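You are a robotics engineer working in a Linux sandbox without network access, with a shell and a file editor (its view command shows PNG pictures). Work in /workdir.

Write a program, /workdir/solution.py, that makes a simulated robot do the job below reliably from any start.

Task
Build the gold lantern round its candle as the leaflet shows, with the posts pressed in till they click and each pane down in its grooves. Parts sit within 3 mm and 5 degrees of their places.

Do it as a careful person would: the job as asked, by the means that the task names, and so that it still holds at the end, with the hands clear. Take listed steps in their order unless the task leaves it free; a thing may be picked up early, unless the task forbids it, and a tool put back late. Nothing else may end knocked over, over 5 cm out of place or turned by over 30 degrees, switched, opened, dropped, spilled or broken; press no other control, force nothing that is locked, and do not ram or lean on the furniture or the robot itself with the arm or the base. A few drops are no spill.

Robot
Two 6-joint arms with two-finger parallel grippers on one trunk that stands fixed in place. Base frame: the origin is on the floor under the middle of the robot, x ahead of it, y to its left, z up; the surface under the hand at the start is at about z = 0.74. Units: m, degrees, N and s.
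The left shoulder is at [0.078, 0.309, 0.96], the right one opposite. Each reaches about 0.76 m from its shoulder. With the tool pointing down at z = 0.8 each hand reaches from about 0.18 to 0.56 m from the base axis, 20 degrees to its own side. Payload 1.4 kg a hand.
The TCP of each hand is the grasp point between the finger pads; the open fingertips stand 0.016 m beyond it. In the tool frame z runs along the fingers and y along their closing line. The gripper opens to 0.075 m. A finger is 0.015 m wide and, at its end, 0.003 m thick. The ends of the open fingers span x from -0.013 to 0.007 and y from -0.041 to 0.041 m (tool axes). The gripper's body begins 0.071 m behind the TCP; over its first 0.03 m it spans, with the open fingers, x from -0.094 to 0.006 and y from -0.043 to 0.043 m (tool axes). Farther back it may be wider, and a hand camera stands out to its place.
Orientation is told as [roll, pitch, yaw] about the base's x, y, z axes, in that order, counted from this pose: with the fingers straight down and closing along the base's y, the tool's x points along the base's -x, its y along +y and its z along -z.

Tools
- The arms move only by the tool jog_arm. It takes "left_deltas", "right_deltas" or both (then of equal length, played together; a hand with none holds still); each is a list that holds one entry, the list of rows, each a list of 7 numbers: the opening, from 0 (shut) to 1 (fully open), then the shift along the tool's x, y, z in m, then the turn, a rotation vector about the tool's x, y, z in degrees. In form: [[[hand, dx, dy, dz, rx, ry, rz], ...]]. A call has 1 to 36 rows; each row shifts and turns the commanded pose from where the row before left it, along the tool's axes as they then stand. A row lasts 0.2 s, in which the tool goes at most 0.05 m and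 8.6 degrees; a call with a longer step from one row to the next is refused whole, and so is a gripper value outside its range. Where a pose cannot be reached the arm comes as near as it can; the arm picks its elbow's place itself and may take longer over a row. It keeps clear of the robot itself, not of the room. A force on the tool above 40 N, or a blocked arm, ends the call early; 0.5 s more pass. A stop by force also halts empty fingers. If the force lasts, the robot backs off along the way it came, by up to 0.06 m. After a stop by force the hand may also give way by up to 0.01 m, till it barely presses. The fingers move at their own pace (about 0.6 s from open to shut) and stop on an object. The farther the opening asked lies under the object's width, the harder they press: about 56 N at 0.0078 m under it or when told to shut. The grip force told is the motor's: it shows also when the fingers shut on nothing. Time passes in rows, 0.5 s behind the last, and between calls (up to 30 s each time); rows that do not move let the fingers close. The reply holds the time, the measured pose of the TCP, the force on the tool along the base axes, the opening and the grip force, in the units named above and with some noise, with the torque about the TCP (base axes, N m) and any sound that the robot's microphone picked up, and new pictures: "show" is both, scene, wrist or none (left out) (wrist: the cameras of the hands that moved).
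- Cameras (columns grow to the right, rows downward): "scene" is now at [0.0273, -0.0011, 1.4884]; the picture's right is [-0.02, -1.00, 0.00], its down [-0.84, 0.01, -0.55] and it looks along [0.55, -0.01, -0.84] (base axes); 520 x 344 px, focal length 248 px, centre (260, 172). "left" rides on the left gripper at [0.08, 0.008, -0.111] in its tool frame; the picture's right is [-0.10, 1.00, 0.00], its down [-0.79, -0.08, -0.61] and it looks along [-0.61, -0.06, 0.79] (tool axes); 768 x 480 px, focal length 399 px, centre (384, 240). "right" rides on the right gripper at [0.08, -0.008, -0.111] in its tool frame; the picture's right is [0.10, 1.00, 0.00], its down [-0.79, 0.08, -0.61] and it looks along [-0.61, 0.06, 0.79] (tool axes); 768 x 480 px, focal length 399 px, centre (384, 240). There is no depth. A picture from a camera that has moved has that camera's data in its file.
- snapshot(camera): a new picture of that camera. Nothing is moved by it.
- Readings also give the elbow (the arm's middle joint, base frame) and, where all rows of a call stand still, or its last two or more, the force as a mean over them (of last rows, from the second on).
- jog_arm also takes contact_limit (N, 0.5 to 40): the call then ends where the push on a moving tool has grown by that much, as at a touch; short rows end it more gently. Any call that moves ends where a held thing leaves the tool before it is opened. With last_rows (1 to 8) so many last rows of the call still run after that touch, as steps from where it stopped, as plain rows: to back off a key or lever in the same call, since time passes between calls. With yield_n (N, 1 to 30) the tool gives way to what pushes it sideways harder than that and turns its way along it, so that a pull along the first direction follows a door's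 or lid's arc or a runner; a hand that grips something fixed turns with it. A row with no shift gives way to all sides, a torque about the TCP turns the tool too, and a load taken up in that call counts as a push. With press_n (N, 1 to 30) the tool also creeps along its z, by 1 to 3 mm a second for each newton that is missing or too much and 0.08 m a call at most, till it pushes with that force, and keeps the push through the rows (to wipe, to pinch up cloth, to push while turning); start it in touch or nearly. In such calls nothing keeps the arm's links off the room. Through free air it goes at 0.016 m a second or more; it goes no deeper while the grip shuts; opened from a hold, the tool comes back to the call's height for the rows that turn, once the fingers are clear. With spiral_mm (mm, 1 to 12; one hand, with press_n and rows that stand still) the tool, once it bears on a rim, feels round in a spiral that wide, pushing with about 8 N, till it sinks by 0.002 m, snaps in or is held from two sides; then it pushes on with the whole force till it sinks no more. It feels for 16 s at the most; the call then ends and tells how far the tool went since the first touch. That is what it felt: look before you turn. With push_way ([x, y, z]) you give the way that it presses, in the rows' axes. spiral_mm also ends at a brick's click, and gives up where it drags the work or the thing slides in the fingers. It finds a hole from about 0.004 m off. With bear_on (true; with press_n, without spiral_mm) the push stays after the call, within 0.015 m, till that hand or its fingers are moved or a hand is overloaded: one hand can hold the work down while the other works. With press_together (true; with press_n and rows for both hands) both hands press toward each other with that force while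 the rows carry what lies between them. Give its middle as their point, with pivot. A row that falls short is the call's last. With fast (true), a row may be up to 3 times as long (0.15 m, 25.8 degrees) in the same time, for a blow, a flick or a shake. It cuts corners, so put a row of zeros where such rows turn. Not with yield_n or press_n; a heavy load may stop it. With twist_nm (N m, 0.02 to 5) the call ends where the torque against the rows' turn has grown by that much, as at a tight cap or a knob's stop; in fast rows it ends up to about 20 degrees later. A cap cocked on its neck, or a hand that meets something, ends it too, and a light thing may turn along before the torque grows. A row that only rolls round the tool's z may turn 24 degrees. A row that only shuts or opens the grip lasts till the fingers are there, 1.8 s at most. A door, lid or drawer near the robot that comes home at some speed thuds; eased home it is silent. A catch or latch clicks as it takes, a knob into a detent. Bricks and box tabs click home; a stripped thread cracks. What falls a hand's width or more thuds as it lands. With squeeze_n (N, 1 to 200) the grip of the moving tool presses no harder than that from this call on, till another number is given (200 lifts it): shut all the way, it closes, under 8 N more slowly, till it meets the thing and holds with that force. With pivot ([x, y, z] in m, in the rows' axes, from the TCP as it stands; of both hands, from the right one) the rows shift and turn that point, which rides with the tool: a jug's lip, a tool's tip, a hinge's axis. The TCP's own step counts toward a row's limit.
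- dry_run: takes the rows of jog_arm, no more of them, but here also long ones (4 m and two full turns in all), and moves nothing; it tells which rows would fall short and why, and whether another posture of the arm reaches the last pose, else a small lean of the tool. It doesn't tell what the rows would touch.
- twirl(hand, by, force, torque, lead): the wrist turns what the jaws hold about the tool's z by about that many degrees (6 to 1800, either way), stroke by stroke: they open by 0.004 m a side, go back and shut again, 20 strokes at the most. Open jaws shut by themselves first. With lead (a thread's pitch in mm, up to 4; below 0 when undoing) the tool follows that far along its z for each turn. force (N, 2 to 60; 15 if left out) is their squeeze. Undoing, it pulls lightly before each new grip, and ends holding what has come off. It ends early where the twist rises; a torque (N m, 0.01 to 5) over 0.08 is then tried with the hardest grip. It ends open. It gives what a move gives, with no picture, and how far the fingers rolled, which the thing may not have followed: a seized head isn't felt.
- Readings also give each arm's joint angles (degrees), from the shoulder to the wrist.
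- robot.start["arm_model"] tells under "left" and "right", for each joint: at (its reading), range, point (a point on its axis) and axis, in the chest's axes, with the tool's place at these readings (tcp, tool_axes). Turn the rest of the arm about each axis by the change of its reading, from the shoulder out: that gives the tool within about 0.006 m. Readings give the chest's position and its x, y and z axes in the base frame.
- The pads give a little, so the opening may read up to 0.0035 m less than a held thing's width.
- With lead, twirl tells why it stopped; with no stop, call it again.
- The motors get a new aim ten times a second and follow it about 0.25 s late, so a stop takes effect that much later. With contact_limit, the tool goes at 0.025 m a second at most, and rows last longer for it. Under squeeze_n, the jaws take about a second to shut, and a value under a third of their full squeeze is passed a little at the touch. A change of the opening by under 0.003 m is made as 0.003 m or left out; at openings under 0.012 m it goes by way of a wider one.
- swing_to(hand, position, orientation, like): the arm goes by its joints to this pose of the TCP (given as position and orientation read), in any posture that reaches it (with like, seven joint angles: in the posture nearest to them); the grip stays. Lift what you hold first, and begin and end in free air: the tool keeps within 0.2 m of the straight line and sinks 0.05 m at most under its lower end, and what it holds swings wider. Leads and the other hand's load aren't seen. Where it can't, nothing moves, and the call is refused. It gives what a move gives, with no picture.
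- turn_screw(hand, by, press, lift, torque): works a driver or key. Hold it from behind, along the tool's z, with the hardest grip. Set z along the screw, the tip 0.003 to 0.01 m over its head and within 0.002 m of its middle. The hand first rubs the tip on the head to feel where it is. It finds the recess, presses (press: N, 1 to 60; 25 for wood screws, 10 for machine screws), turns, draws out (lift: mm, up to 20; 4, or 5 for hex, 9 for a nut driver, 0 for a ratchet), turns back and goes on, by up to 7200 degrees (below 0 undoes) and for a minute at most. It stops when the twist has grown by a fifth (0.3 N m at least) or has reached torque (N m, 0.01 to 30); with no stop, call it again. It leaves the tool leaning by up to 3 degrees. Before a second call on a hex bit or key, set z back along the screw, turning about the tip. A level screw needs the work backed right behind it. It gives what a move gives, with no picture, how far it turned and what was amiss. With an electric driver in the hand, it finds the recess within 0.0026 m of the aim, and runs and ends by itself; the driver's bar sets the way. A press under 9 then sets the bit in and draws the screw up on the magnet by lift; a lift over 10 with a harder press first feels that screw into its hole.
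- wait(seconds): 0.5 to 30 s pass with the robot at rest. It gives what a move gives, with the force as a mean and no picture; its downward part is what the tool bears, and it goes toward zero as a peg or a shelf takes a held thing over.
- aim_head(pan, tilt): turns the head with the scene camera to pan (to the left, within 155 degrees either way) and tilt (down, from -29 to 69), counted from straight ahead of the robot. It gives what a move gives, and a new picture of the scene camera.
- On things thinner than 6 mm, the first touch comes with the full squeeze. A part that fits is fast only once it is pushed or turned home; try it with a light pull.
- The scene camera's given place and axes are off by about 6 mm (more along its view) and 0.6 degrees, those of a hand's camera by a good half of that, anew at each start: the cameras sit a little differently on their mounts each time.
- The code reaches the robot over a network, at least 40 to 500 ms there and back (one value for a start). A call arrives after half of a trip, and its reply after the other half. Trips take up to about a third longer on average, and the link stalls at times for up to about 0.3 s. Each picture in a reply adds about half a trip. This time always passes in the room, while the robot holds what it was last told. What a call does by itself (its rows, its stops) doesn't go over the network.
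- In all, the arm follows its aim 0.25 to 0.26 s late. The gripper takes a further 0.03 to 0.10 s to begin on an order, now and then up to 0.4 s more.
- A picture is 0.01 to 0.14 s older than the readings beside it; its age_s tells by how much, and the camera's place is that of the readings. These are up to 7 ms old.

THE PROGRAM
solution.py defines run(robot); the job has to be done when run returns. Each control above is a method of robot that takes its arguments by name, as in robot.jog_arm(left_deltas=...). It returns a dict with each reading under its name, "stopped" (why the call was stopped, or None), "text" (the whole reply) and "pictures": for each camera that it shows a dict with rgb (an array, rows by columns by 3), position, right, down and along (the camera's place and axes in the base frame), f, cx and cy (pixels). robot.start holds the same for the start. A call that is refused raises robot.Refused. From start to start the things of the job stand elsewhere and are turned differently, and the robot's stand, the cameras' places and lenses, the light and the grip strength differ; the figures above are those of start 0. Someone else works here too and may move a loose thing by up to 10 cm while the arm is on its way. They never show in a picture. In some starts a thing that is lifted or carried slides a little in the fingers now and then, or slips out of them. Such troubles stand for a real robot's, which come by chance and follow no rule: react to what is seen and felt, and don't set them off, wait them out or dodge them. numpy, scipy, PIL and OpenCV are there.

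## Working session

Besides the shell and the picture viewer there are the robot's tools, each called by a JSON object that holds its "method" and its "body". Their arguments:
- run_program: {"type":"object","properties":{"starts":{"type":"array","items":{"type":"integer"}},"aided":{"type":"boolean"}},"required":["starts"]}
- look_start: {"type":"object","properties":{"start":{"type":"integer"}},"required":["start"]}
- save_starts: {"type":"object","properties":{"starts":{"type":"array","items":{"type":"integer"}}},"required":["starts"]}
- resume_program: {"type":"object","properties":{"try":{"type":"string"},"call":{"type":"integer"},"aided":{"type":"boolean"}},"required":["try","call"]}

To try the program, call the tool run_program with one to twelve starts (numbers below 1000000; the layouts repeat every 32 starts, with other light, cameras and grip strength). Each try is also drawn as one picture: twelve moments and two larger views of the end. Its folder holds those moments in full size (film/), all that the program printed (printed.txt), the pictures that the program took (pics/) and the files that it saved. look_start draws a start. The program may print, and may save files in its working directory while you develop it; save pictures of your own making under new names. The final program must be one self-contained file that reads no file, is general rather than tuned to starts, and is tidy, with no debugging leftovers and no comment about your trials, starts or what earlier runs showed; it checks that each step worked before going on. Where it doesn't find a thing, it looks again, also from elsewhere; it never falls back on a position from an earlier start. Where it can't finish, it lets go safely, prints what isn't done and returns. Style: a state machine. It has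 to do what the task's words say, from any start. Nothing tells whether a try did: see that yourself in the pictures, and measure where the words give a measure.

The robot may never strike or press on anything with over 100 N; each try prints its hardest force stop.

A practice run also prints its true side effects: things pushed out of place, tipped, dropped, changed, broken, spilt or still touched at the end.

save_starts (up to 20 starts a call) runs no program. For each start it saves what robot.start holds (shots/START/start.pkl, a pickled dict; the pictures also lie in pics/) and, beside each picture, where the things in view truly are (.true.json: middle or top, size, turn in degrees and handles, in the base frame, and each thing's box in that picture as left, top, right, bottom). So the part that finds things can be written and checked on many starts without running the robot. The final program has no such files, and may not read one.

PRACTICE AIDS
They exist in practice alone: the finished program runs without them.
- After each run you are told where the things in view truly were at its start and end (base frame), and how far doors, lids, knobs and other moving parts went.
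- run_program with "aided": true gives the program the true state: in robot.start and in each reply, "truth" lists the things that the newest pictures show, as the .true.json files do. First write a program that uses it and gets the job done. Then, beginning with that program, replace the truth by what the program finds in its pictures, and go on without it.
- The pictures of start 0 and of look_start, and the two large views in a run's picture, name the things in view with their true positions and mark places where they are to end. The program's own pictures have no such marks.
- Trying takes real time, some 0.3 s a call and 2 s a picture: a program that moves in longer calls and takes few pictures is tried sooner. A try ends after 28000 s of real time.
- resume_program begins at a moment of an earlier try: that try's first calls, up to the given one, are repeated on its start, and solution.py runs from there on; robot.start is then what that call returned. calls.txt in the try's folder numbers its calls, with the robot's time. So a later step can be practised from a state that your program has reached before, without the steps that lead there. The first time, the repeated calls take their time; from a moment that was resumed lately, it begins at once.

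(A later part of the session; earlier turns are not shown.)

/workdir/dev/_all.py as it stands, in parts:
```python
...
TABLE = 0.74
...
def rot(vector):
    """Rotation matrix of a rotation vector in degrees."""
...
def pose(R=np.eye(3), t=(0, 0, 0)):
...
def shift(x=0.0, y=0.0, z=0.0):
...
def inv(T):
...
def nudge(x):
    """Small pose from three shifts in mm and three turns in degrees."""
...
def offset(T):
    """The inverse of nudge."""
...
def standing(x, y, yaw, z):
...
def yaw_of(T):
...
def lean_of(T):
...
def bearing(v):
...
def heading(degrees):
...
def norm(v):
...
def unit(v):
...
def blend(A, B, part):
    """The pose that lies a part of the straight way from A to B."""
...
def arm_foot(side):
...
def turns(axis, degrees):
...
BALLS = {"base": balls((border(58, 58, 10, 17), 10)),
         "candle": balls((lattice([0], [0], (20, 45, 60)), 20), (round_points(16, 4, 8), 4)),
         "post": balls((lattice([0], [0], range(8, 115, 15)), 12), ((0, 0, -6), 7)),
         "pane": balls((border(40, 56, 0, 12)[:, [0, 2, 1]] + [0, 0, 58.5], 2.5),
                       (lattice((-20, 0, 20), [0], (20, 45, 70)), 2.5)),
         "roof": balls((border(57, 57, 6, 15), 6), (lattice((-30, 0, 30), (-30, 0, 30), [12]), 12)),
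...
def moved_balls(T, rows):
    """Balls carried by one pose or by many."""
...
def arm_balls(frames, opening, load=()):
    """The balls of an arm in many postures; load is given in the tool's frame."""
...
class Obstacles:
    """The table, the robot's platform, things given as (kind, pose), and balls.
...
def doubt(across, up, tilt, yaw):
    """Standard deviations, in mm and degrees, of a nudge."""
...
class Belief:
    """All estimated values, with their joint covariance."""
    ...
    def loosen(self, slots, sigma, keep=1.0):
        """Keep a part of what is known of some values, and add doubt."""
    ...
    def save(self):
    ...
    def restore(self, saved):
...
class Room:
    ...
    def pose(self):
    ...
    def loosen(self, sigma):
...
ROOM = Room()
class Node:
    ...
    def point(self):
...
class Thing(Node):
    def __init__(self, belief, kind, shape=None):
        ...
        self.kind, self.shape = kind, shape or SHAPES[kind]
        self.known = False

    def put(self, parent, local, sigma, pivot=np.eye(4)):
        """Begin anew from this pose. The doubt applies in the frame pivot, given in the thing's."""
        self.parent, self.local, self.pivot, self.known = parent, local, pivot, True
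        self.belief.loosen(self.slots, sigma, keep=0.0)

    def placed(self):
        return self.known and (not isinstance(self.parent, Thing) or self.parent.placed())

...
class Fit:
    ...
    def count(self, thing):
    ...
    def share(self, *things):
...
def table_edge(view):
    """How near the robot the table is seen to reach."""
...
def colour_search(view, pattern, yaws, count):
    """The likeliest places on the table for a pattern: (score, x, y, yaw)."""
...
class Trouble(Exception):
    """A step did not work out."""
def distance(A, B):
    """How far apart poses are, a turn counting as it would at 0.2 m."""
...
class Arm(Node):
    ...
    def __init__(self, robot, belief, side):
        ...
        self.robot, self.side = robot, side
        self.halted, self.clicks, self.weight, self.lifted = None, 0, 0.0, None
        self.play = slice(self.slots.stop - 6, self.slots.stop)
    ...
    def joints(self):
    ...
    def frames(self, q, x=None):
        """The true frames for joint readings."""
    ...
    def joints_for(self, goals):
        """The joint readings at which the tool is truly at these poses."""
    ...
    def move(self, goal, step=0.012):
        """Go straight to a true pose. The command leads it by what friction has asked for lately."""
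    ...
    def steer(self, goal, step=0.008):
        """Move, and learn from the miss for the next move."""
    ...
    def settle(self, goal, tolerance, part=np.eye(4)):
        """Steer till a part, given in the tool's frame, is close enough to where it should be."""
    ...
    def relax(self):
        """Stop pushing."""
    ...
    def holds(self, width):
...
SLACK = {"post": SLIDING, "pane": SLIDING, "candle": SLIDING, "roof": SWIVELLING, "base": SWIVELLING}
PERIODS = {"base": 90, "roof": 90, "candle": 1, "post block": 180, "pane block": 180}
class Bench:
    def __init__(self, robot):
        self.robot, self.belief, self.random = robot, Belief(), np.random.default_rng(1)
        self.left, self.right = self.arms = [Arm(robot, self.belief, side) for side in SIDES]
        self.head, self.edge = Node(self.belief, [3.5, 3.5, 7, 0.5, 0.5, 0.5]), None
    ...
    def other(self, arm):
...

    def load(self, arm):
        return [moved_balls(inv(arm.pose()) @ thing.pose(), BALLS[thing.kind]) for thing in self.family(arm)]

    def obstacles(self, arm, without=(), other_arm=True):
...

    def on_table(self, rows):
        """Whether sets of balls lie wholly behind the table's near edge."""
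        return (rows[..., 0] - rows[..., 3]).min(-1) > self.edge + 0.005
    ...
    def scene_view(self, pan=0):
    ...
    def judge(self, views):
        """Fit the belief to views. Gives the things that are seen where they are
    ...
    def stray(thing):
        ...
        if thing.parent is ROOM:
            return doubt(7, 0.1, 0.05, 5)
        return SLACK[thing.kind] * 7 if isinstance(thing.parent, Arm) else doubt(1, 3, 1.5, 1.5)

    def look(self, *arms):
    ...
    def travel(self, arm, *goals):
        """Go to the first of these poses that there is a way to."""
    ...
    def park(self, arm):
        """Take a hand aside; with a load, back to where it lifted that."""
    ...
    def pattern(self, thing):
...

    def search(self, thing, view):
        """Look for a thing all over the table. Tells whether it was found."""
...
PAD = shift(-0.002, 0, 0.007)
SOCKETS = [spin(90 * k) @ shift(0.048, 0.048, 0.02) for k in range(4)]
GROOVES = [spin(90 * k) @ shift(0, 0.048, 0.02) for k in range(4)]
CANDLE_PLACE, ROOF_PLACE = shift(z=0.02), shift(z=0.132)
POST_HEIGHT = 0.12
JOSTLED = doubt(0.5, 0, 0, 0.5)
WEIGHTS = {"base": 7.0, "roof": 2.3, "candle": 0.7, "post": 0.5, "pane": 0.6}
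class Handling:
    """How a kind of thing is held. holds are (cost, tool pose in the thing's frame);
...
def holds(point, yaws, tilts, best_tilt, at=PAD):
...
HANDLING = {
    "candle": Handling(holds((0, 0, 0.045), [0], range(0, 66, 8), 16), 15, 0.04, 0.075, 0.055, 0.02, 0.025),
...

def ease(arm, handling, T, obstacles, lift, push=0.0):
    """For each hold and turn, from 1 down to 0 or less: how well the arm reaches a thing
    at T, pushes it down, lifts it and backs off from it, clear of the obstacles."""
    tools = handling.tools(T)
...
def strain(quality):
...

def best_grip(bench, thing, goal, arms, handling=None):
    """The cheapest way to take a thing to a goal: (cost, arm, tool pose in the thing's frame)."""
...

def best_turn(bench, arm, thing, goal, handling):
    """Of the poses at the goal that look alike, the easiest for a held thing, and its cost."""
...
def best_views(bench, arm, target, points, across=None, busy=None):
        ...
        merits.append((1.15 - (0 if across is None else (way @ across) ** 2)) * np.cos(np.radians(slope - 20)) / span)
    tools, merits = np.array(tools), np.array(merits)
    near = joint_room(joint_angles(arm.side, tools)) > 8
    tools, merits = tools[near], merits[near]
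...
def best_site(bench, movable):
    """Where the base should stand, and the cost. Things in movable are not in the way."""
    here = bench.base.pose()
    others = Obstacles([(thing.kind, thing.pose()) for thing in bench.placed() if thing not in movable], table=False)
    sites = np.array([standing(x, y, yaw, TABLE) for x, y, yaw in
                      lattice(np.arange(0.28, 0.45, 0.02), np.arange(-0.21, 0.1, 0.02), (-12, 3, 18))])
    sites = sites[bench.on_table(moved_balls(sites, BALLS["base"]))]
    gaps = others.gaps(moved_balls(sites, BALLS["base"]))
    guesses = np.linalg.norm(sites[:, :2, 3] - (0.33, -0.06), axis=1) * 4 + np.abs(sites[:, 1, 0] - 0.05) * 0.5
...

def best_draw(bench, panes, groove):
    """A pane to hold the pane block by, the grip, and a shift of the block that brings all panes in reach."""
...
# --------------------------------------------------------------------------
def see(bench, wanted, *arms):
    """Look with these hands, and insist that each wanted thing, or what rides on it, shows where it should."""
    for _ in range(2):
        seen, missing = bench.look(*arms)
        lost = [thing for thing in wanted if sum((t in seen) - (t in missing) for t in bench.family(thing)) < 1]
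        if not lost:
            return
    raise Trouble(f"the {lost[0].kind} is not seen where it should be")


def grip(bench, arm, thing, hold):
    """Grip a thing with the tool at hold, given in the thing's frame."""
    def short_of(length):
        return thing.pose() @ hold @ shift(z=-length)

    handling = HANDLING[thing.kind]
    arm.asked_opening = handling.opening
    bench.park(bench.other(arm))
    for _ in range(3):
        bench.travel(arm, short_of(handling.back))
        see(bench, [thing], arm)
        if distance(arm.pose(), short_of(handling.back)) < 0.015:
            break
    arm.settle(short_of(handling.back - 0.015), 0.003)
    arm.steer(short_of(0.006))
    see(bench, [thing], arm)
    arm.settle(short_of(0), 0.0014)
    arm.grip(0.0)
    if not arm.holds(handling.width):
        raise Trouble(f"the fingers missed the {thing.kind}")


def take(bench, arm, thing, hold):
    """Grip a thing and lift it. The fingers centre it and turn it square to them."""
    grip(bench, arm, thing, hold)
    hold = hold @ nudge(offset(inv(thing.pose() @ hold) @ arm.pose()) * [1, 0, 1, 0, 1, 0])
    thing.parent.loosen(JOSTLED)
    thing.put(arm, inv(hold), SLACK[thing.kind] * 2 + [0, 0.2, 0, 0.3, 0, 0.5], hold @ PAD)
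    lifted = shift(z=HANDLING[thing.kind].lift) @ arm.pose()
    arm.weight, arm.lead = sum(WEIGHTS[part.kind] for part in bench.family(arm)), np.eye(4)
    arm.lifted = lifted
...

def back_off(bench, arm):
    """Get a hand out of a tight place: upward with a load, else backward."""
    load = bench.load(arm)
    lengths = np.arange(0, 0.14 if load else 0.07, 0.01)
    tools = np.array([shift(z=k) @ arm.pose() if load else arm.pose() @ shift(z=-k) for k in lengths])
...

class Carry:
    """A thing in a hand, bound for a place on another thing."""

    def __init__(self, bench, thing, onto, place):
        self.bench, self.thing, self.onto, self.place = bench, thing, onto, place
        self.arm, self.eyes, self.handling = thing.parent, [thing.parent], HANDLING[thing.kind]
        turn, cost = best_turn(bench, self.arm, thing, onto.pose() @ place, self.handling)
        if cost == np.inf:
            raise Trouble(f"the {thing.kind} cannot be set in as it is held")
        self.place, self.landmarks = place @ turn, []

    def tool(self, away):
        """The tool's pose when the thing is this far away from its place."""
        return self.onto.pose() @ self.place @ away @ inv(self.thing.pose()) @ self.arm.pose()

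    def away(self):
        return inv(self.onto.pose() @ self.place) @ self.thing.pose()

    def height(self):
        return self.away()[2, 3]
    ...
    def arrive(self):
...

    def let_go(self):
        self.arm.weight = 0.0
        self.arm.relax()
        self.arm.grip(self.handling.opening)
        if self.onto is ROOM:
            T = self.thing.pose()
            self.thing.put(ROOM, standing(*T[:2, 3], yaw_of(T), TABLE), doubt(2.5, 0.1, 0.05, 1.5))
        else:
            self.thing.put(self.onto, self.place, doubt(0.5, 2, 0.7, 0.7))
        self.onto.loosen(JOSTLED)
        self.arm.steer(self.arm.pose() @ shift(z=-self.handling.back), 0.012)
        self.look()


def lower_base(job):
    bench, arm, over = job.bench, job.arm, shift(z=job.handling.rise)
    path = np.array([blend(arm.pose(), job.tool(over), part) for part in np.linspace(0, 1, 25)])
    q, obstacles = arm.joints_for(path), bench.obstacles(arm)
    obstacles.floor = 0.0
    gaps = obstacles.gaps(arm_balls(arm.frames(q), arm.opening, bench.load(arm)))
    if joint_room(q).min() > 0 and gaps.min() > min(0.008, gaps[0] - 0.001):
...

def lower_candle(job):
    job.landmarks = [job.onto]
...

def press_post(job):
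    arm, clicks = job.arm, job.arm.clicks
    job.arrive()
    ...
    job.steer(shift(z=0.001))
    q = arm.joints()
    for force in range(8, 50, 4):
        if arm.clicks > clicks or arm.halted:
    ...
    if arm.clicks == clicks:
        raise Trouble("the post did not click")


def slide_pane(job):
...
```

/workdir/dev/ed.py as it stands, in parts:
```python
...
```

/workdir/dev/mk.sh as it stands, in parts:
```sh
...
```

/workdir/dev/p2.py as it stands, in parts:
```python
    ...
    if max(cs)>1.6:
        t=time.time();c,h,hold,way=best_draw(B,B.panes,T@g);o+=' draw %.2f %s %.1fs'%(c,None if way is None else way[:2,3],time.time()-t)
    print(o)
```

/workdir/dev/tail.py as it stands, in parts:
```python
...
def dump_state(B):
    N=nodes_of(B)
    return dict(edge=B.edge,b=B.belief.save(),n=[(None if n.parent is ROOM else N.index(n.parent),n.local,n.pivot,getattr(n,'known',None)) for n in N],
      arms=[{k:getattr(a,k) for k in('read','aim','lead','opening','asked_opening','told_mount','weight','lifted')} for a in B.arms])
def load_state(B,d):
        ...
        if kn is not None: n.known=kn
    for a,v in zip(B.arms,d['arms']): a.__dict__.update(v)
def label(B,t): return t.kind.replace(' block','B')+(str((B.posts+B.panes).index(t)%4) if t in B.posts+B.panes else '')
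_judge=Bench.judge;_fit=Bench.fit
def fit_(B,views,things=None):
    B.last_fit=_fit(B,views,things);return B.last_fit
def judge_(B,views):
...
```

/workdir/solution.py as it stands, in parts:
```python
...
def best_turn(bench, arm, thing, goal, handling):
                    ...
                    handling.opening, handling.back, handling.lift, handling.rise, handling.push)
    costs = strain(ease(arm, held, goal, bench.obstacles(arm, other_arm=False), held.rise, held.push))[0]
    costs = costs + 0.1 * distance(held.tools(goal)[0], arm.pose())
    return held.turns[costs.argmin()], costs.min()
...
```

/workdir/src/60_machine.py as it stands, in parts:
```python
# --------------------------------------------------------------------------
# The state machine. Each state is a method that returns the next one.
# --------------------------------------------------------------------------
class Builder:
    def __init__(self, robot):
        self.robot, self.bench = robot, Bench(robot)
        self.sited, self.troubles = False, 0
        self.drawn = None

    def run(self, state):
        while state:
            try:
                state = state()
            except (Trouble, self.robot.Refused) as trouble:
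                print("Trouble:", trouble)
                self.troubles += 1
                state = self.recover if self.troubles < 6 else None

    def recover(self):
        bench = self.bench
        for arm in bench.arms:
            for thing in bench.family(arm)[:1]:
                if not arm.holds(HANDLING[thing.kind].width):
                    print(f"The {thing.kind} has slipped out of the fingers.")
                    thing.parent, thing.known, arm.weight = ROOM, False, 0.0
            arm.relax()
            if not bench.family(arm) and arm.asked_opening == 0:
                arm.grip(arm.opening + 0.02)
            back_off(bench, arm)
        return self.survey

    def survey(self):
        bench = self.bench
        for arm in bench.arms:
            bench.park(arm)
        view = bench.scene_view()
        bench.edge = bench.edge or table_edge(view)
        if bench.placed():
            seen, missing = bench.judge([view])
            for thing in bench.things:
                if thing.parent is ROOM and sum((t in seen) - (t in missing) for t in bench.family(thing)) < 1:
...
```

```bash
cd /workdir/dev; python - <<'E'
from ed import *
# ---- belief
sub('28','''        self.known = False

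''','''        self.known, self.sigma, self.misses = False, np.zeros(6), 0

''')
sub('28','''        self.parent, self.local, self.pivot, self.known = parent, local, pivot, True
''','''        self.parent, self.local, self.sigma, self.pivot, self.known = parent, local, sigma, pivot, True
''')
# ---- arm
sub('40','self.halted, self.clicks, self.weight, self.lifted = None, 0, 0.0, None','self.halted, self.clicks, self.weight = None, 0, 0.0\n        self.handling, self.source, self.lifted = None, None, None')
# ---- bench
sub('48','''        self.robot, self.belief, self.random = robot, Belief(), np.random.default_rng(1)
''','''        self.robot, self.belief = robot, Belief()
        self.random, self.troubles = np.random.default_rng(1), 0
''')
sub('48','''    def placed(self):
''','''    def whim(self, shape=None):
        """Random extra costs, so that what has led to trouble is not simply done again."""
        return self.random.uniform(0, 0.2 * min(self.troubles, 4), shape)

    def placed(self):
''')
sub('48','''    def load(self, arm):
''','''    def support(self, head, seen, missing):
        """How many more of a family showed than failed to."""
        return sum((thing in seen) - (thing in missing) for thing in self.family(head))

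    def load(self, arm):
''')
sub('48','''    def on_table(self, rows):
''','''    def clutter(self, without):
        """All but some things, as obstacles to what stands on the table."""
        return Obstacles([(thing.kind, thing.pose()) for thing in self.placed() if thing not in without], table=False)

    def on_table(self, rows):
''')
sub('48','''            return doubt(7, 0.1, 0.05, 5)
''','''            return np.maximum(thing.sigma, doubt(7, 0, 0, 5))
''')
between('48','    def search(self, thing, view):',None,'''    def try_poses(self, thing, views, guesses, needed):
        """Fit a thing to views from each guess (score, pose, doubt, pivot). Keeps the
        best if its score and the share of its edges that show add up to what is needed."""
        before, trials = (dict(vars(thing)), self.belief.save()), []
        for score, *guess in guesses:
            thing.put(ROOM, *guess)
            fit = self.fit(views)
            trials.append((score + fit.share(*self.family(thing)), (dict(vars(thing), misses=0), self.belief.save())))
            self.belief.restore(before[1])
        merit, (attributes, state) = max([(needed, before)] + trials, key=lambda trial: trial[0])
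        vars(thing).update(attributes)
        self.belief.restore(state)
        return merit > needed

    def search(self, thing, view):
        """Look all over the table for a thing that stands upright. Tells whether it was found."""
        family, guesses = self.family(thing), []
        yaws = np.arange(0, 360 if family[1:] else PERIODS[thing.kind], 6)
        for score, x, y, yaw in colour_search(view, self.pattern(thing), yaws, 6):
            T = standing(x, y, yaw, TABLE)
            if score > 0.45 and self.clutter(family).gaps(moved_balls(T, BALLS[thing.kind])) > -0.012:
                guesses.append((score, T, doubt(6, 0.1, 0.05, 4)))
        return self.try_poses(thing, [view], guesses, 1.45)


''')
# ---- plan
sub('52','''

def ease(''','''
FALLEN = {
    "candle": Handling(holds((0, 0, 0.043), [0], [*range(-100, -49, 10), *range(0, 101, 6)], 16),
                       15, 0.04, 0.075, 0.045, 0.02, 0.025),
    "post": Handling(holds((0, 0, 0.085), [0], [*range(-100, -49, 10), *range(10, 101, 6)], 22, shift(-0.002, 0, 0.012)),
                     90, 0.018, 0.05, 0.04, 0.026, 0.026),
}
LYING = {"candle": pose(rot(Y * 90), (-0.03, 0, 0.02)), "post": pose(rot(Y * 90), (-0.055, 0, 0.009)),
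         "pane": pose(rot(X * 90), (0, 0.058, 0.002))}


def handling_of(thing):
    if isinstance(thing.parent, Arm):
        return thing.parent.handling
    return FALLEN.get(thing.kind, HANDLING[thing.kind]) if lean_of(thing.pose()) > 15 else HANDLING[thing.kind]


def lift_of(thing):
    """How far a thing has to be lifted to come free."""
    handling = handling_of(thing)
    return handling.rise if getattr(thing.parent, "kind", None) == "base" else handling.lift


def ease(''')
between('52','def best_grip','def best_turn','''def best_grip(bench, thing, goal, arms):
    """The cheapest way to take a thing to a goal: (cost, arm, tool pose in the thing's frame)."""
    handling, options = handling_of(thing), []
    for arm in arms:
        here, there = (bench.obstacles(arm, without, other_arm=False) for without in ([thing], bench.family(thing)))
        take = strain(ease(arm, handling, thing.pose(), here, lift_of(thing)))
        leave = strain(ease(arm, handling, goal, there, handling.rise, handling.push)).min(1)
        costs = take + (leave + handling.costs)[:, None] + bench.whim(take.shape)
        hold, turn = np.unravel_index(costs.argmin(), costs.shape)
        options.append((costs[hold, turn], arm, handling.turns[turn] @ handling.holds[hold]))
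    return min(options, key=lambda option: option[0])


''')
sub('52','''    tools, merits = np.array(tools), np.array(merits)
''','''    tools, merits = np.array(tools), np.array(merits) / (1 + bench.whim(len(merits)))
''')
sub('52','''    here = bench.base.pose()
    others = Obstacles([(thing.kind, thing.pose()) for thing in bench.placed() if thing not in movable], table=False)
''','''    here = standing(*bench.base.point()[:2], yaw_of(bench.base.pose()), TABLE)
''')
sub('52','gaps = others.gaps(moved_balls(sites, BALLS["base"]))','gaps = bench.clutter(movable).gaps(moved_balls(sites, BALLS["base"]))')
between('52','def best_draw',None,'''def best_draw(bench, arm, parts, goal):
    """How to draw a block nearer so that all its parts come in reach: the cost, the part
    to hold it by, the grip, and the shift. The block has to go most of the way back."""
    handle = min(parts, key=lambda part: norm(part.point()[:2] - arm_foot(arm.side)[:2]))
    block, handling = handle.parent, HANDLING[handle.kind]
    home, start, others = block.local, block.pose(), bench.clutter(bench.family(block))

    def handle_costs():
        return strain(ease(arm, handling, handle.pose(), bench.obstacles(arm, [handle], other_arm=False), 0))

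    first, options = handle_costs(), [(np.inf, None, None, None)]
    inward = bearing(arm_foot(arm.side) - block.point())
    for turn, length in itertools.product((0, -20, 20, -45, 45), np.arange(LEEWAY, 0.2, 0.025)):
        way = heading(inward + turn) * length
        swept = moved_balls(np.array([pose(t=way * part) @ start for part in np.linspace(0, 1, 8)]), BALLS[block.kind])
        gaps = others.gaps(swept)
        if gaps.min() > min(0.012, gaps[0] - 0.001) and bench.on_table(swept[-1]):
            block.local = pose(t=way) @ home
            costs = first + handle_costs() + handling.costs[:, None]
            hold, k = np.unravel_index(costs.argmin(), costs.shape)
            worst = max(best_grip(bench, part, goal, [arm])[0] for part in parts if part is not handle)
            block.local = pose(t=unit(way) * LEEWAY) @ home
            worst += min(best_grip(bench, handle, goal, [arm])[0], 4) / 4
            options.append((costs.min() / 2 + worst + 3 * length + abs(turn) / 200, handle,
                            handling.turns[k] @ handling.holds[hold], way))
            block.local = home
    return min(options, key=lambda option: option[0])


def best_rest(bench, thing, goals, arms):
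    """A way to lay a fallen thing down so that it can then be taken to one of the goals:
    (cost, arm, tool pose in the thing's frame, the thing's new pose)."""
    others, now, options = bench.clutter([thing]), thing.local, [(np.inf, None, None, None)]
    for _ in range(400):
        rest = standing(*bench.random.uniform((0.28, -0.25, 0), (0.5, 0.25, 360)), TABLE) @ LYING[thing.kind]
        rows = moved_balls(rest, BALLS[thing.kind])
        if others.gaps(rows) > 0.025 and bench.on_table(rows - [0.03, 0, 0, 0]) and len(options) < 12:
            cost, arm, hold = best_grip(bench, thing, rest, arms)
            if cost < np.inf:
                thing.local = rest @ inv(thing.pose()) @ now
                cost += min(best_grip(bench, thing, goal, arms)[0] for goal in goals) * 2
                thing.local = now
                options += [(cost, arm, hold, rest)] * bool(cost < np.inf)
    return min(options, key=lambda option: option[0])


''')
sub('52','JOSTLED = ','LEEWAY = 0.03\nJOSTLED = ')
# ---- skills
between('56','def see(','def back_off','''def see(bench, wanted, *arms):
    """Look with these hands, and insist that each wanted thing, or what rides on it, shows where it should."""
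    for _ in range(2):
        seen, missing = bench.look(*arms)
        lost = [thing for thing in wanted if bench.support(thing, seen, missing) < 1]
        if not lost:
            break
    for thing in wanted:
        thing.misses = thing.misses + 1 if thing in lost else 0
    if lost:
        raise Trouble(f"the {lost[0].kind} is not seen where it should be")


def grip(bench, arm, thing, hold):
    """Grip a thing with the tool at hold, given in the thing's frame."""
    def short_of(length):
        return thing.pose() @ hold @ shift(z=-length)

    handling = arm.handling = handling_of(thing)
    arm.asked_opening = handling.opening
    bench.park(bench.other(arm))
    for _ in range(3):
        bench.travel(arm, short_of(handling.back))
        see(bench, [thing], arm)
        if distance(arm.pose(), short_of(handling.back)) < 0.015:
            break
    arm.settle(short_of(handling.back - 0.015), 0.003)
    arm.steer(short_of(0.006))
    see(bench, [thing], arm)
    arm.settle(short_of(0), 0.0014)
    arm.grip(0.0)
    if not arm.holds(handling.width):
        raise Trouble(f"the fingers missed the {thing.kind}")


def take(bench, arm, thing, hold):
    """Grip a thing and lift it. The fingers centre it and turn it square to them."""
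    grip(bench, arm, thing, hold)
    hold = hold @ nudge(offset(inv(thing.pose() @ hold) @ arm.pose()) * [1, 0, 1, 0, 1, 0])
    arm.source = thing.parent, inv(thing.parent.pose()) @ thing.pose()
    arm.lifted = shift(z=lift_of(thing)) @ arm.pose()
    thing.parent.loosen(JOSTLED)
    thing.put(arm, inv(hold), SLACK[thing.kind] * 2 + [0, 0.2, 0, 0.3, 0, 0.5], hold @ PAD)
    arm.weight, arm.lead = sum(WEIGHTS[part.kind] for part in bench.family(arm)), np.eye(4)
    while arm.lifted[2, 3] - arm.point()[2] > 0.035:
        arm.steer(blend(arm.pose(), arm.lifted, 0.025 / (arm.lifted[2, 3] - arm.point()[2])))
    arm.settle(arm.lifted, 0.0025)
    see(bench, [thing], arm)


def drag_block(bench, arm, handle, hold, way):
    """Slide a block over the table by one of the parts that stand in it."""
    block = handle.parent
    grip(bench, arm, handle, hold)
    start, first = arm.pose(), block.local
    try:
        for part in np.linspace(0, 1, int(norm(way) / 0.015) + 2)[1:]:
            arm.steer(pose(t=way * part) @ start)
        arm.settle(pose(t=way) @ start, 0.003)
    finally:
        block.local = shift(*(arm.point() - start[:3, 3])[:2]) @ first
        block.loosen(doubt(3, 0, 0, 3))
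    arm.relax()
    arm.grip(arm.handling.opening)
    arm.steer(arm.pose() @ shift(z=-arm.handling.back), 0.012)
    see(bench, [block], arm)


''')
sub('56','0.14 if load else 0.07','0.16 if load else 0.07')
between('56','class Carry:','    def height(self):','''class Carry:
    """A thing in a hand, bound for a pose on another thing or in the room.
    place is an upright frame there, and rest is how the thing is to sit in it."""

    def __init__(self, bench, thing, onto, goal):
        self.bench, self.thing, self.onto = bench, thing, onto
        self.arm, self.eyes, self.handling = thing.parent, [thing.parent], thing.parent.handling
        turn, self.cost = best_turn(bench, self.arm, thing, onto.pose() @ goal, self.handling)
        self.place = standing(*goal[:2, 3], yaw_of(goal), goal[2, 3])
        self.rest, self.landmarks = inv(self.place) @ goal @ turn, []

    def tool(self, away):
        """The tool's pose when the thing is this far away from its place."""
        return self.onto.pose() @ self.place @ away @ self.rest @ inv(self.thing.pose()) @ self.arm.pose()

    def away(self):
        return inv(self.onto.pose() @ self.place) @ self.thing.pose() @ inv(self.rest)

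''')
between('56','    def let_go(self):','def lower_base','''    def let_go(self):
        away = self.away()
        if self.onto is ROOM:
            level = standing(*away[:2, 3], yaw_of(away), 0)
            self.thing.put(ROOM, self.place @ level @ self.rest, doubt(2.5, 0.1, 0.05, 1.5), inv(self.rest))
        else:
            self.thing.put(self.onto, self.place @ self.rest, doubt(0.7, 2, 0.7, 0.7))
        self.onto.loosen(JOSTLED)
        self.arm.weight = 0.0
        self.arm.relax()
        self.arm.grip(self.handling.opening)
        self.arm.steer(self.arm.pose() @ shift(z=-self.handling.back), 0.012)
        self.look()

    def seated(self):
        x, y, z, *turn = offset(self.away())
        return norm([x, y, z]) < 2.6 and norm(turn[:2]) < 3


''')
between('56','def lower_candle','def press_post','''def lower(job, depth):
    """Set a thing down into a recess of this depth."""
    job.landmarks = [job.onto] * (job.onto is not ROOM)
    job.arrive()
    for aside in job.tries(f"the {job.thing.kind} does not go down into its place"):
        job.steer(shift(z=depth + 0.007))
        job.look()
        job.settle(aside @ shift(z=depth + 0.003), 0.0012)
        job.steer(*[aside @ shift(z=z) for z in np.linspace(depth - 0.003, -0.001, int(depth / 0.004) + 1)])
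        job.touched()
        if job.height() < 0.003:
            return


''')
sub('56','''def press_post(job):
    arm, clicks''','''def insert_post(job):
    """Tells whether it clicked. Held from the side, it is only stood in its socket."""
    arm, clicks''')
sub('56','''    q = arm.joints()
    for force in range(8, 50, 4):''','''    if not job.handling.push:
        return arm.clicks > clicks
    q = arm.joints()
    for force in range(8, 50, 4):''')
sub('56','''        raise Trouble("the post did not click")
''','''        raise Trouble("the post did not click")
    return True
''')
open('/workdir/src/60_machine.py','w').write('''# --------------------------------------------------------------------------
# The state machine. Each state is a method that returns the next one.
# --------------------------------------------------------------------------
PATIENCE = 9
DEPTHS = {"post block": 0.013, "pane block": 0.02}


class Builder:
    def __init__(self, robot):
        self.robot, self.bench = robot, Bench(robot)
        self.done, self.sited, self.drawn = [], False, None

    def run(self, state):
        while state:
            try:
                state = state()
            except (Trouble, self.robot.Refused) as trouble:
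                print("Trouble:", trouble)
                self.bench.troubles += 1
                state = self.recover if self.bench.troubles < PATIENCE else self.give_up

    def survey(self):
        """Find what is not where it is believed to be: first with the hands where they are, then with them aside."""
        bench, before = self.bench, self.bench.base.pose()
        for aside in (False, True)[bench.edge is None:]:
            for arm in bench.arms[:2 * aside]:
                bench.park(arm)
            view = bench.scene_view()
            bench.edge = bench.edge or table_edge(view)
            seen, missing = bench.judge([view]) if bench.placed() else ([], [])
            for thing in bench.things:
                support, loose = bench.support(thing, seen, missing), thing.parent is ROOM
                doubted = support < 0 or thing.misses > 0 if loose else thing.misses > 1 and thing.parent not in bench.arms
                if loose and thing.kind in PERIODS and (doubted or support < 1) and bench.search(thing, view):
                    continue
                if aside and doubted and thing not in self.done:
                    thing.parent, thing.known, thing.local = ROOM, False, thing.pose()
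        self.sited &= bool(distance(before, bench.base.pose()) < 0.025)
        for arm in bench.arms:
            bench.look(arm)
        return self.decide

    def decide(self):
        bench = self.bench
        if not all(thing.known for thing in bench.things):
            return self.find
        if not self.sited:
            return self.site_base
        for parts, state in (([bench.candle], self.set_candle), (bench.posts, self.set_post),
                             (bench.panes, self.set_pane), ([bench.roof], self.set_roof)):
            if any(part not in self.done for part in parts):
                return state
        return self.inspect

    def find(self):
        """Look for a lost thing from elsewhere."""
        thing = next(thing for thing in self.bench.things if not thing.known)
        hunt(self.bench, thing)
        return self.decide

    def site_base(self):
        bench, base = self.bench, self.bench.base
        cost, site = best_site(bench, bench.family(base))
        if bench.candle.parent is ROOM and base.parent is ROOM:
            if best_site(bench, [base, bench.candle])[0] < cost - 0.3:
                return self.set_candle
        if base.parent is not ROOM or distance(site, base.pose()) > 0.001 and self.choose([base], ROOM, [site]):
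            job = self.fetch([base], ROOM, [site])
            lower_base(job)
            job.let_go()
        self.sited = True
        return self.decide

    def set_candle(self):
        job = self.fetch([self.bench.candle], self.bench.base, [CANDLE_PLACE])
        lower(job, 0.009)
        return self.finish(job)

    def set_post(self):
        job = self.fetch_next(self.bench.posts, SOCKETS, self.bench.left)
        if insert_post(job):
            self.progress(job.thing)
        job.let_go()
        return self.decide

    def set_pane(self):
        job = self.fetch_next(self.bench.panes, GROOVES, self.bench.right)
        slide_pane(job)
        return self.finish(job)

    def set_roof(self):
        job = self.fetch([self.bench.roof], self.bench.base, [ROOF_PLACE])
        lower_roof(job)
        return self.finish(job)

    def inspect(self):
        bench = self.bench
        for arm in bench.arms:
            bench.park(arm)
        seen, missing = bench.judge([bench.scene_view()])
        if bench.roof in missing:
            self.done.remove(bench.roof)
            raise Trouble("the roof is not seen on the lantern")
        print("The lantern is built.")

    def recover(self):
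        """Stop pushing, let go of what is not being carried, and get clear."""
        bench = self.bench
        for arm in bench.arms:
            for thing in bench.family(arm)[:1]:
                if arm.holds(arm.handling.width):
                    thing.loosen(SLACK[thing.kind] * 6 * thing.misses)
                else:
                    print(f"The {thing.kind} has slipped out of the fingers.")
                    thing.parent, thing.known, thing.local, arm.weight = ROOM, False, thing.pose(), 0.0
            arm.relax()
            if not bench.family(arm) and arm.asked_opening == 0:
                arm.grip(arm.opening + 0.02)
            back_off(bench, arm)
        return self.survey

    def give_up(self):
        """Put back what is in the hands, take them aside, and tell what is not done."""
        bench = self.bench
        for arm in bench.arms:
            for step in (self.put_back, self.release, bench.park):
                try:
                    step(arm)
                except (Trouble, self.robot.Refused) as trouble:
                    print("Trouble:", trouble)
        left = [part.kind for part in (bench.candle, *bench.posts, *bench.panes, bench.roof) if part not in self.done]
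        print("Not done:", ", ".join(f"{kind} ({left.count(kind)})" for kind in dict.fromkeys(left)) or "the last check")

    def put_back(self, arm):
        for thing in self.bench.family(arm)[:1]:
            job = Carry(self.bench, thing, *arm.source)
            lower(job, DEPTHS.get(getattr(job.onto, "kind", None), 0.0))
            job.let_go()

    def release(self, arm):
        """Lower what is still held onto whatever is under it, and open the fingers."""
        load = self.bench.load(arm)
        if load:
            tools = np.array([shift(z=-k) @ arm.pose() for k in np.arange(0, 0.3, 0.004)])
            gaps = self.bench.obstacles(arm).gaps(arm_balls(arm.frames(arm.joints_for(tools)), arm.opening, load))
            arm.move(tools[np.argmax(gaps < 0.002)])
            arm.weight = 0.0
            self.bench.family(arm)[0].known = False
        if arm.asked_opening == 0:
            arm.grip(arm.opening + 0.02)
            back_off(self.bench, arm)

    def progress(self, part):
        self.done.append(part)
        self.bench.troubles = 0

    def finish(self, job):
        job.let_go()
        if not job.seated():
            raise Trouble(f"the {job.thing.kind} does not sit in its place")
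        self.progress(job.thing)
        return self.decide

    def choose(self, things, onto, places):
        """The easiest of these things to take to the first of these places that any can be taken to:
        (arm, thing, tool pose in its frame, place), or None."""
        arms = [arm for arm in self.bench.arms if not self.bench.family(arm)]
        for place in places if arms else ():
            options = [(*best_grip(self.bench, thing, onto.pose() @ place, arms), thing) for thing in things]
            cost, arm, hold, thing = min(options, key=lambda option: option[0])
            if cost < np.inf:
                return arm, thing, hold, place
        return None

    def fetch(self, things, onto, places):
        """Have one of these things in a hand, so held that it can be set in at one of these places."""
        bench = self.bench
        for thing in things:
            if thing.parent in bench.arms:
                for place in places if bench.troubles < 4 or bench.troubles % 2 else ():
                    job = Carry(bench, thing, onto, place)
                    if job.cost < np.inf:
                        return job
                self.put_back(thing.parent)
        choice = self.choose(things, onto, places)
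        if not choice and things[0].kind in FALLEN and handling_of(things[0]) is FALLEN[things[0].kind]:
            self.turn_round(things[0], [onto.pose() @ place for place in places])
            choice = self.choose(things, onto, places)
        if not choice:
            raise Trouble(f"no hand can take a {things[0].kind} to its place")
        arm, thing, hold, place = choice
        take(bench, arm, thing, hold)
        return Carry(bench, thing, onto, place)

    def turn_round(self, thing, goals):
        """Lay a fallen thing down where it is easier to take."""
        cost, arm, hold, rest = best_rest(self.bench, thing, goals, self.bench.arms)
        if cost < np.inf:
            take(self.bench, arm, thing, hold)
            job = Carry(self.bench, thing, ROOM, rest)
            lower(job, 0.0)
            job.let_go()

    def fetch_next(self, parts, places, arm):
        """Fetch the next post or pane: one that has strayed, else one from its block. The far places come first."""
        bench, base = self.bench, self.bench.base
        filled = [part.local[:3, 3] for part in parts if part.parent is base]
        places = [place for place in places if all(norm(place[:3, 3] - spot) > 0.01 for spot in filled)]
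        places.sort(key=lambda place: bench.whim() / 4 - norm((base.pose() @ place)[:2, 3] - arm_foot(arm.side)[:2]))
        parts = [part for part in parts if part not in self.done]
        for part in parts:
            if part.parent is base:
                return self.fetch([part], base, [part.local] + places)
            if part.parent in (ROOM, *bench.arms):
                return self.fetch([part], base, places)
        return self.fetch(self.bring_in_reach(parts, base.pose() @ places[0], arm), base, places)

    def bring_in_reach(self, parts, goal, arm):
        """Draw a block nearer if some of its parts are hard to take, and put it back
        for the last part. Gives the parts that may be taken now."""
        bench, block = self.bench, parts[0].parent
        if not self.drawn and len(parts) > 1:
            worst = max(best_grip(bench, part, goal, bench.arms)[0] for part in parts)
            cost, handle, hold, way = best_draw(bench, arm, parts, goal) if worst > 1.6 + bench.troubles else [np.inf] * 4
            if cost < worst:
                self.drawn = handle, hold, block.point()
                drag_block(bench, arm, handle, hold, way)
        if self.drawn:
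            handle, hold, home = self.drawn
            if parts != [handle]:
                return [part for part in parts if part is not handle]
            way = (home - block.point()) * [1, 1, 0]
            if norm(way) > LEEWAY + 0.008:
                drag_block(bench, arm, handle, hold, way - unit(way) * LEEWAY)
            self.drawn = None
        return parts


def run(robot):
    builder = Builder(robot)
    builder.run(builder.survey)
''')
open('/workdir/src/58_hunt.py','w').write('''def hunt(bench, thing):
    raise Trouble(f"the {thing.kind} is not found")


''')
sub('tail.py',"getattr(n,'known',None)) for n in N],","getattr(n,'known',None)) for n in N],sig=[(t.sigma,t.misses) for t in B.things],troubles=B.troubles,\n      held=[([(tab,k) for tab in('HANDLING','FALLEN') for k,h in globals()[tab].items() if h is a.handling],a.source and (None if a.source[0] is ROOM else N.index(a.source[0]),a.source[1])) for a in B.arms],")
sub('tail.py',"    for a,v in zip(B.arms,d['arms']): a.__dict__.update(v)\n","""    for a,v in zip(B.arms,d['arms']): a.__dict__.update(v)
    for t,v in zip(B.things,d.get('sig',())): t.sigma,t.misses=v
    B.troubles=d.get('troubles',0)
    for a,(h,so) in zip(B.arms,d.get('held',())): a.handling=globals()[h[0][0]][h[0][1]] if h else None;a.source=so and (ROOM if so[0] is None else N[so[0]],so[1])
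""")
E
sed -i 's/best_draw(B,B.panes,T@g)/best_draw(B,B.right,B.panes,T@g)/; s/way\[:2,3\]/way[:2]/' p2.py; time python p2.py
```

```text
 0 [0.09 0.09 0.09 0.08]
 1 [0.19 0.19 0.19 0.19]
 2 [0.09 0.09 0.5   inf] draw 0.42 [-0.08  0.02] 1.9s
 3 [0.09 0.09 0.09 0.28]
 4 [0.19 0.19 0.19 0.19]
 5 [0.83  inf  inf  inf] draw 1.15 [-0.17  0.06] 1.9s
 6 [0.09 0.09 0.09 0.1 ]
 7 [0.09 0.09 0.09 0.09]
 8 [0.03 0.03 0.03 0.06]
 9 [0.22 0.89  inf  inf] draw 0.77 [-0.13 -0.03] 2.2s
10 [0.09 0.09 0.09 0.09]
11 [0.14 0.25 0.25 0.25]
12 [0.15 0.14 0.12 0.1 ]
13 [0.15 0.15 0.15 0.15]
14 [0.14 0.14 0.1  0.09]
15 [0.09 0.09 0.09 0.09]
16 [0.19 0.19 0.21 1.83] draw 0.43 [-0.05  0.01] 2.2s
17 [0.19 0.19 0.19 1.07]
18 [0.03 0.03 0.03 0.21]
19 [0.19 0.19 0.19 0.19]
20 [0.11 0.11 0.11 0.11]
21 [0.09 0.09 0.09 0.63]
22 [0.1 0.1 0.1 0.1]
23 [0.09 0.09 0.09 0.09]
24 [0.09 0.09 0.09 0.09]
25 [0.1  0.1  0.1  0.13]
26 [0.3  0.3  0.56 0.69]
27 [0.09 0.09 0.09 0.09]
28 [0.25 0.25 0.25 0.43]
29 [0.12 0.12 0.12 0.12]
30 [0.08 0.1  0.76  inf] draw 0.42 [-0.1   0.01] 2.0s
31 [0.09 0.09 0.09 0.09]
real	1m8.867s
user	1m8.757s
sys	0m0.244s
```

```bash
cd /workdir/dev; python - <<'E'
from ed import *
between('60','    def fetch(self, things, onto, places):','    def turn_round','''    def fetch(self, things, onto, places):
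        """Have one of these things in a hand, so held that it can be set in at one of these places."""
        bench, thing = self.bench, things[0]
        if thing.parent in bench.arms and bench.troubles in REGRIPS:
            self.put_back(thing.parent)
        if thing.parent not in bench.arms:
            choice = self.choose(things, onto, places)
            if not choice and handling_of(thing) in FALLEN.values():
                self.turn_round(thing, [onto.pose() @ place for place in places])
                choice = self.choose(things, onto, places)
            if not choice:
                raise Trouble(f"no hand can take a {thing.kind} to its place")
            arm, thing, hold, place = choice
            take(bench, arm, thing, hold)
            places = [place] + places
        for place in places:
            job = Carry(bench, thing, onto, place)
            if job.cost < np.inf:
                return job
        self.put_back(thing.parent)
        raise Trouble(f"the {thing.kind} cannot be set in as it was held")

''')
sub('60','PATIENCE = 9\n','TROUBLES_IN_A_ROW, TROUBLES_IN_ALL, REGRIPS = 10, 40, (4, 7)\n')
sub('60','''    def run(self, state):
        while state:''','''    def run(self, state):
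        troubles = 0
        while state:''')
sub('60','''                self.bench.troubles += 1
                state = self.recover if self.bench.troubles < PATIENCE else self.give_up
''','''                troubles, self.bench.troubles = troubles + 1, self.bench.troubles + 1
                hopeful = self.bench.troubles < TROUBLES_IN_A_ROW and troubles < TROUBLES_IN_ALL
                state = self.recover if hopeful else self.give_up
''')
between('60','            for thing in bench.things:\n                support','        self.sited &=','''            for thing in bench.things:
                support, loose = bench.support(thing, seen, missing), thing.parent is ROOM
                in_block = thing.parent in (bench.post_block, bench.pane_block)
                doubted = thing.misses > in_block or loose and support < 0
                if loose and thing.kind in PERIODS and (doubted or support < 1) and bench.search(thing, view):
                    continue
                if aside and doubted and thing not in self.done and thing.parent not in bench.arms:
                    thing.lose()
''')
sub('60','''                    thing.parent, thing.known, thing.local, arm.weight = ROOM, False, thing.pose(), 0.0
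''','''                    thing.lose()
                    arm.weight = 0.0
''')
sub('60','self.bench.family(arm)[0].known = False','self.bench.family(arm)[0].lose()')
sub('28','''    def placed(self):
''','''    def lose(self):
        """Give it up for lost, keeping only its last pose."""
        self.put(ROOM, self.pose(), np.zeros(6))
        self.known = False

    def placed(self):
''')
sub('52','''    costs = strain(ease(arm, held, goal, bench.obstacles(arm, other_arm=False), held.rise, held.push))[0]
''','''    costs = strain(ease(arm, held, goal, bench.obstacles(arm, other_arm=False), held.rise, held.push) * 0.9 + 0.1)[0]
''')
E
./mk.sh; python -m pyflakes ../solution.py 2>/dev/null | head
```

```text
(no output)
```

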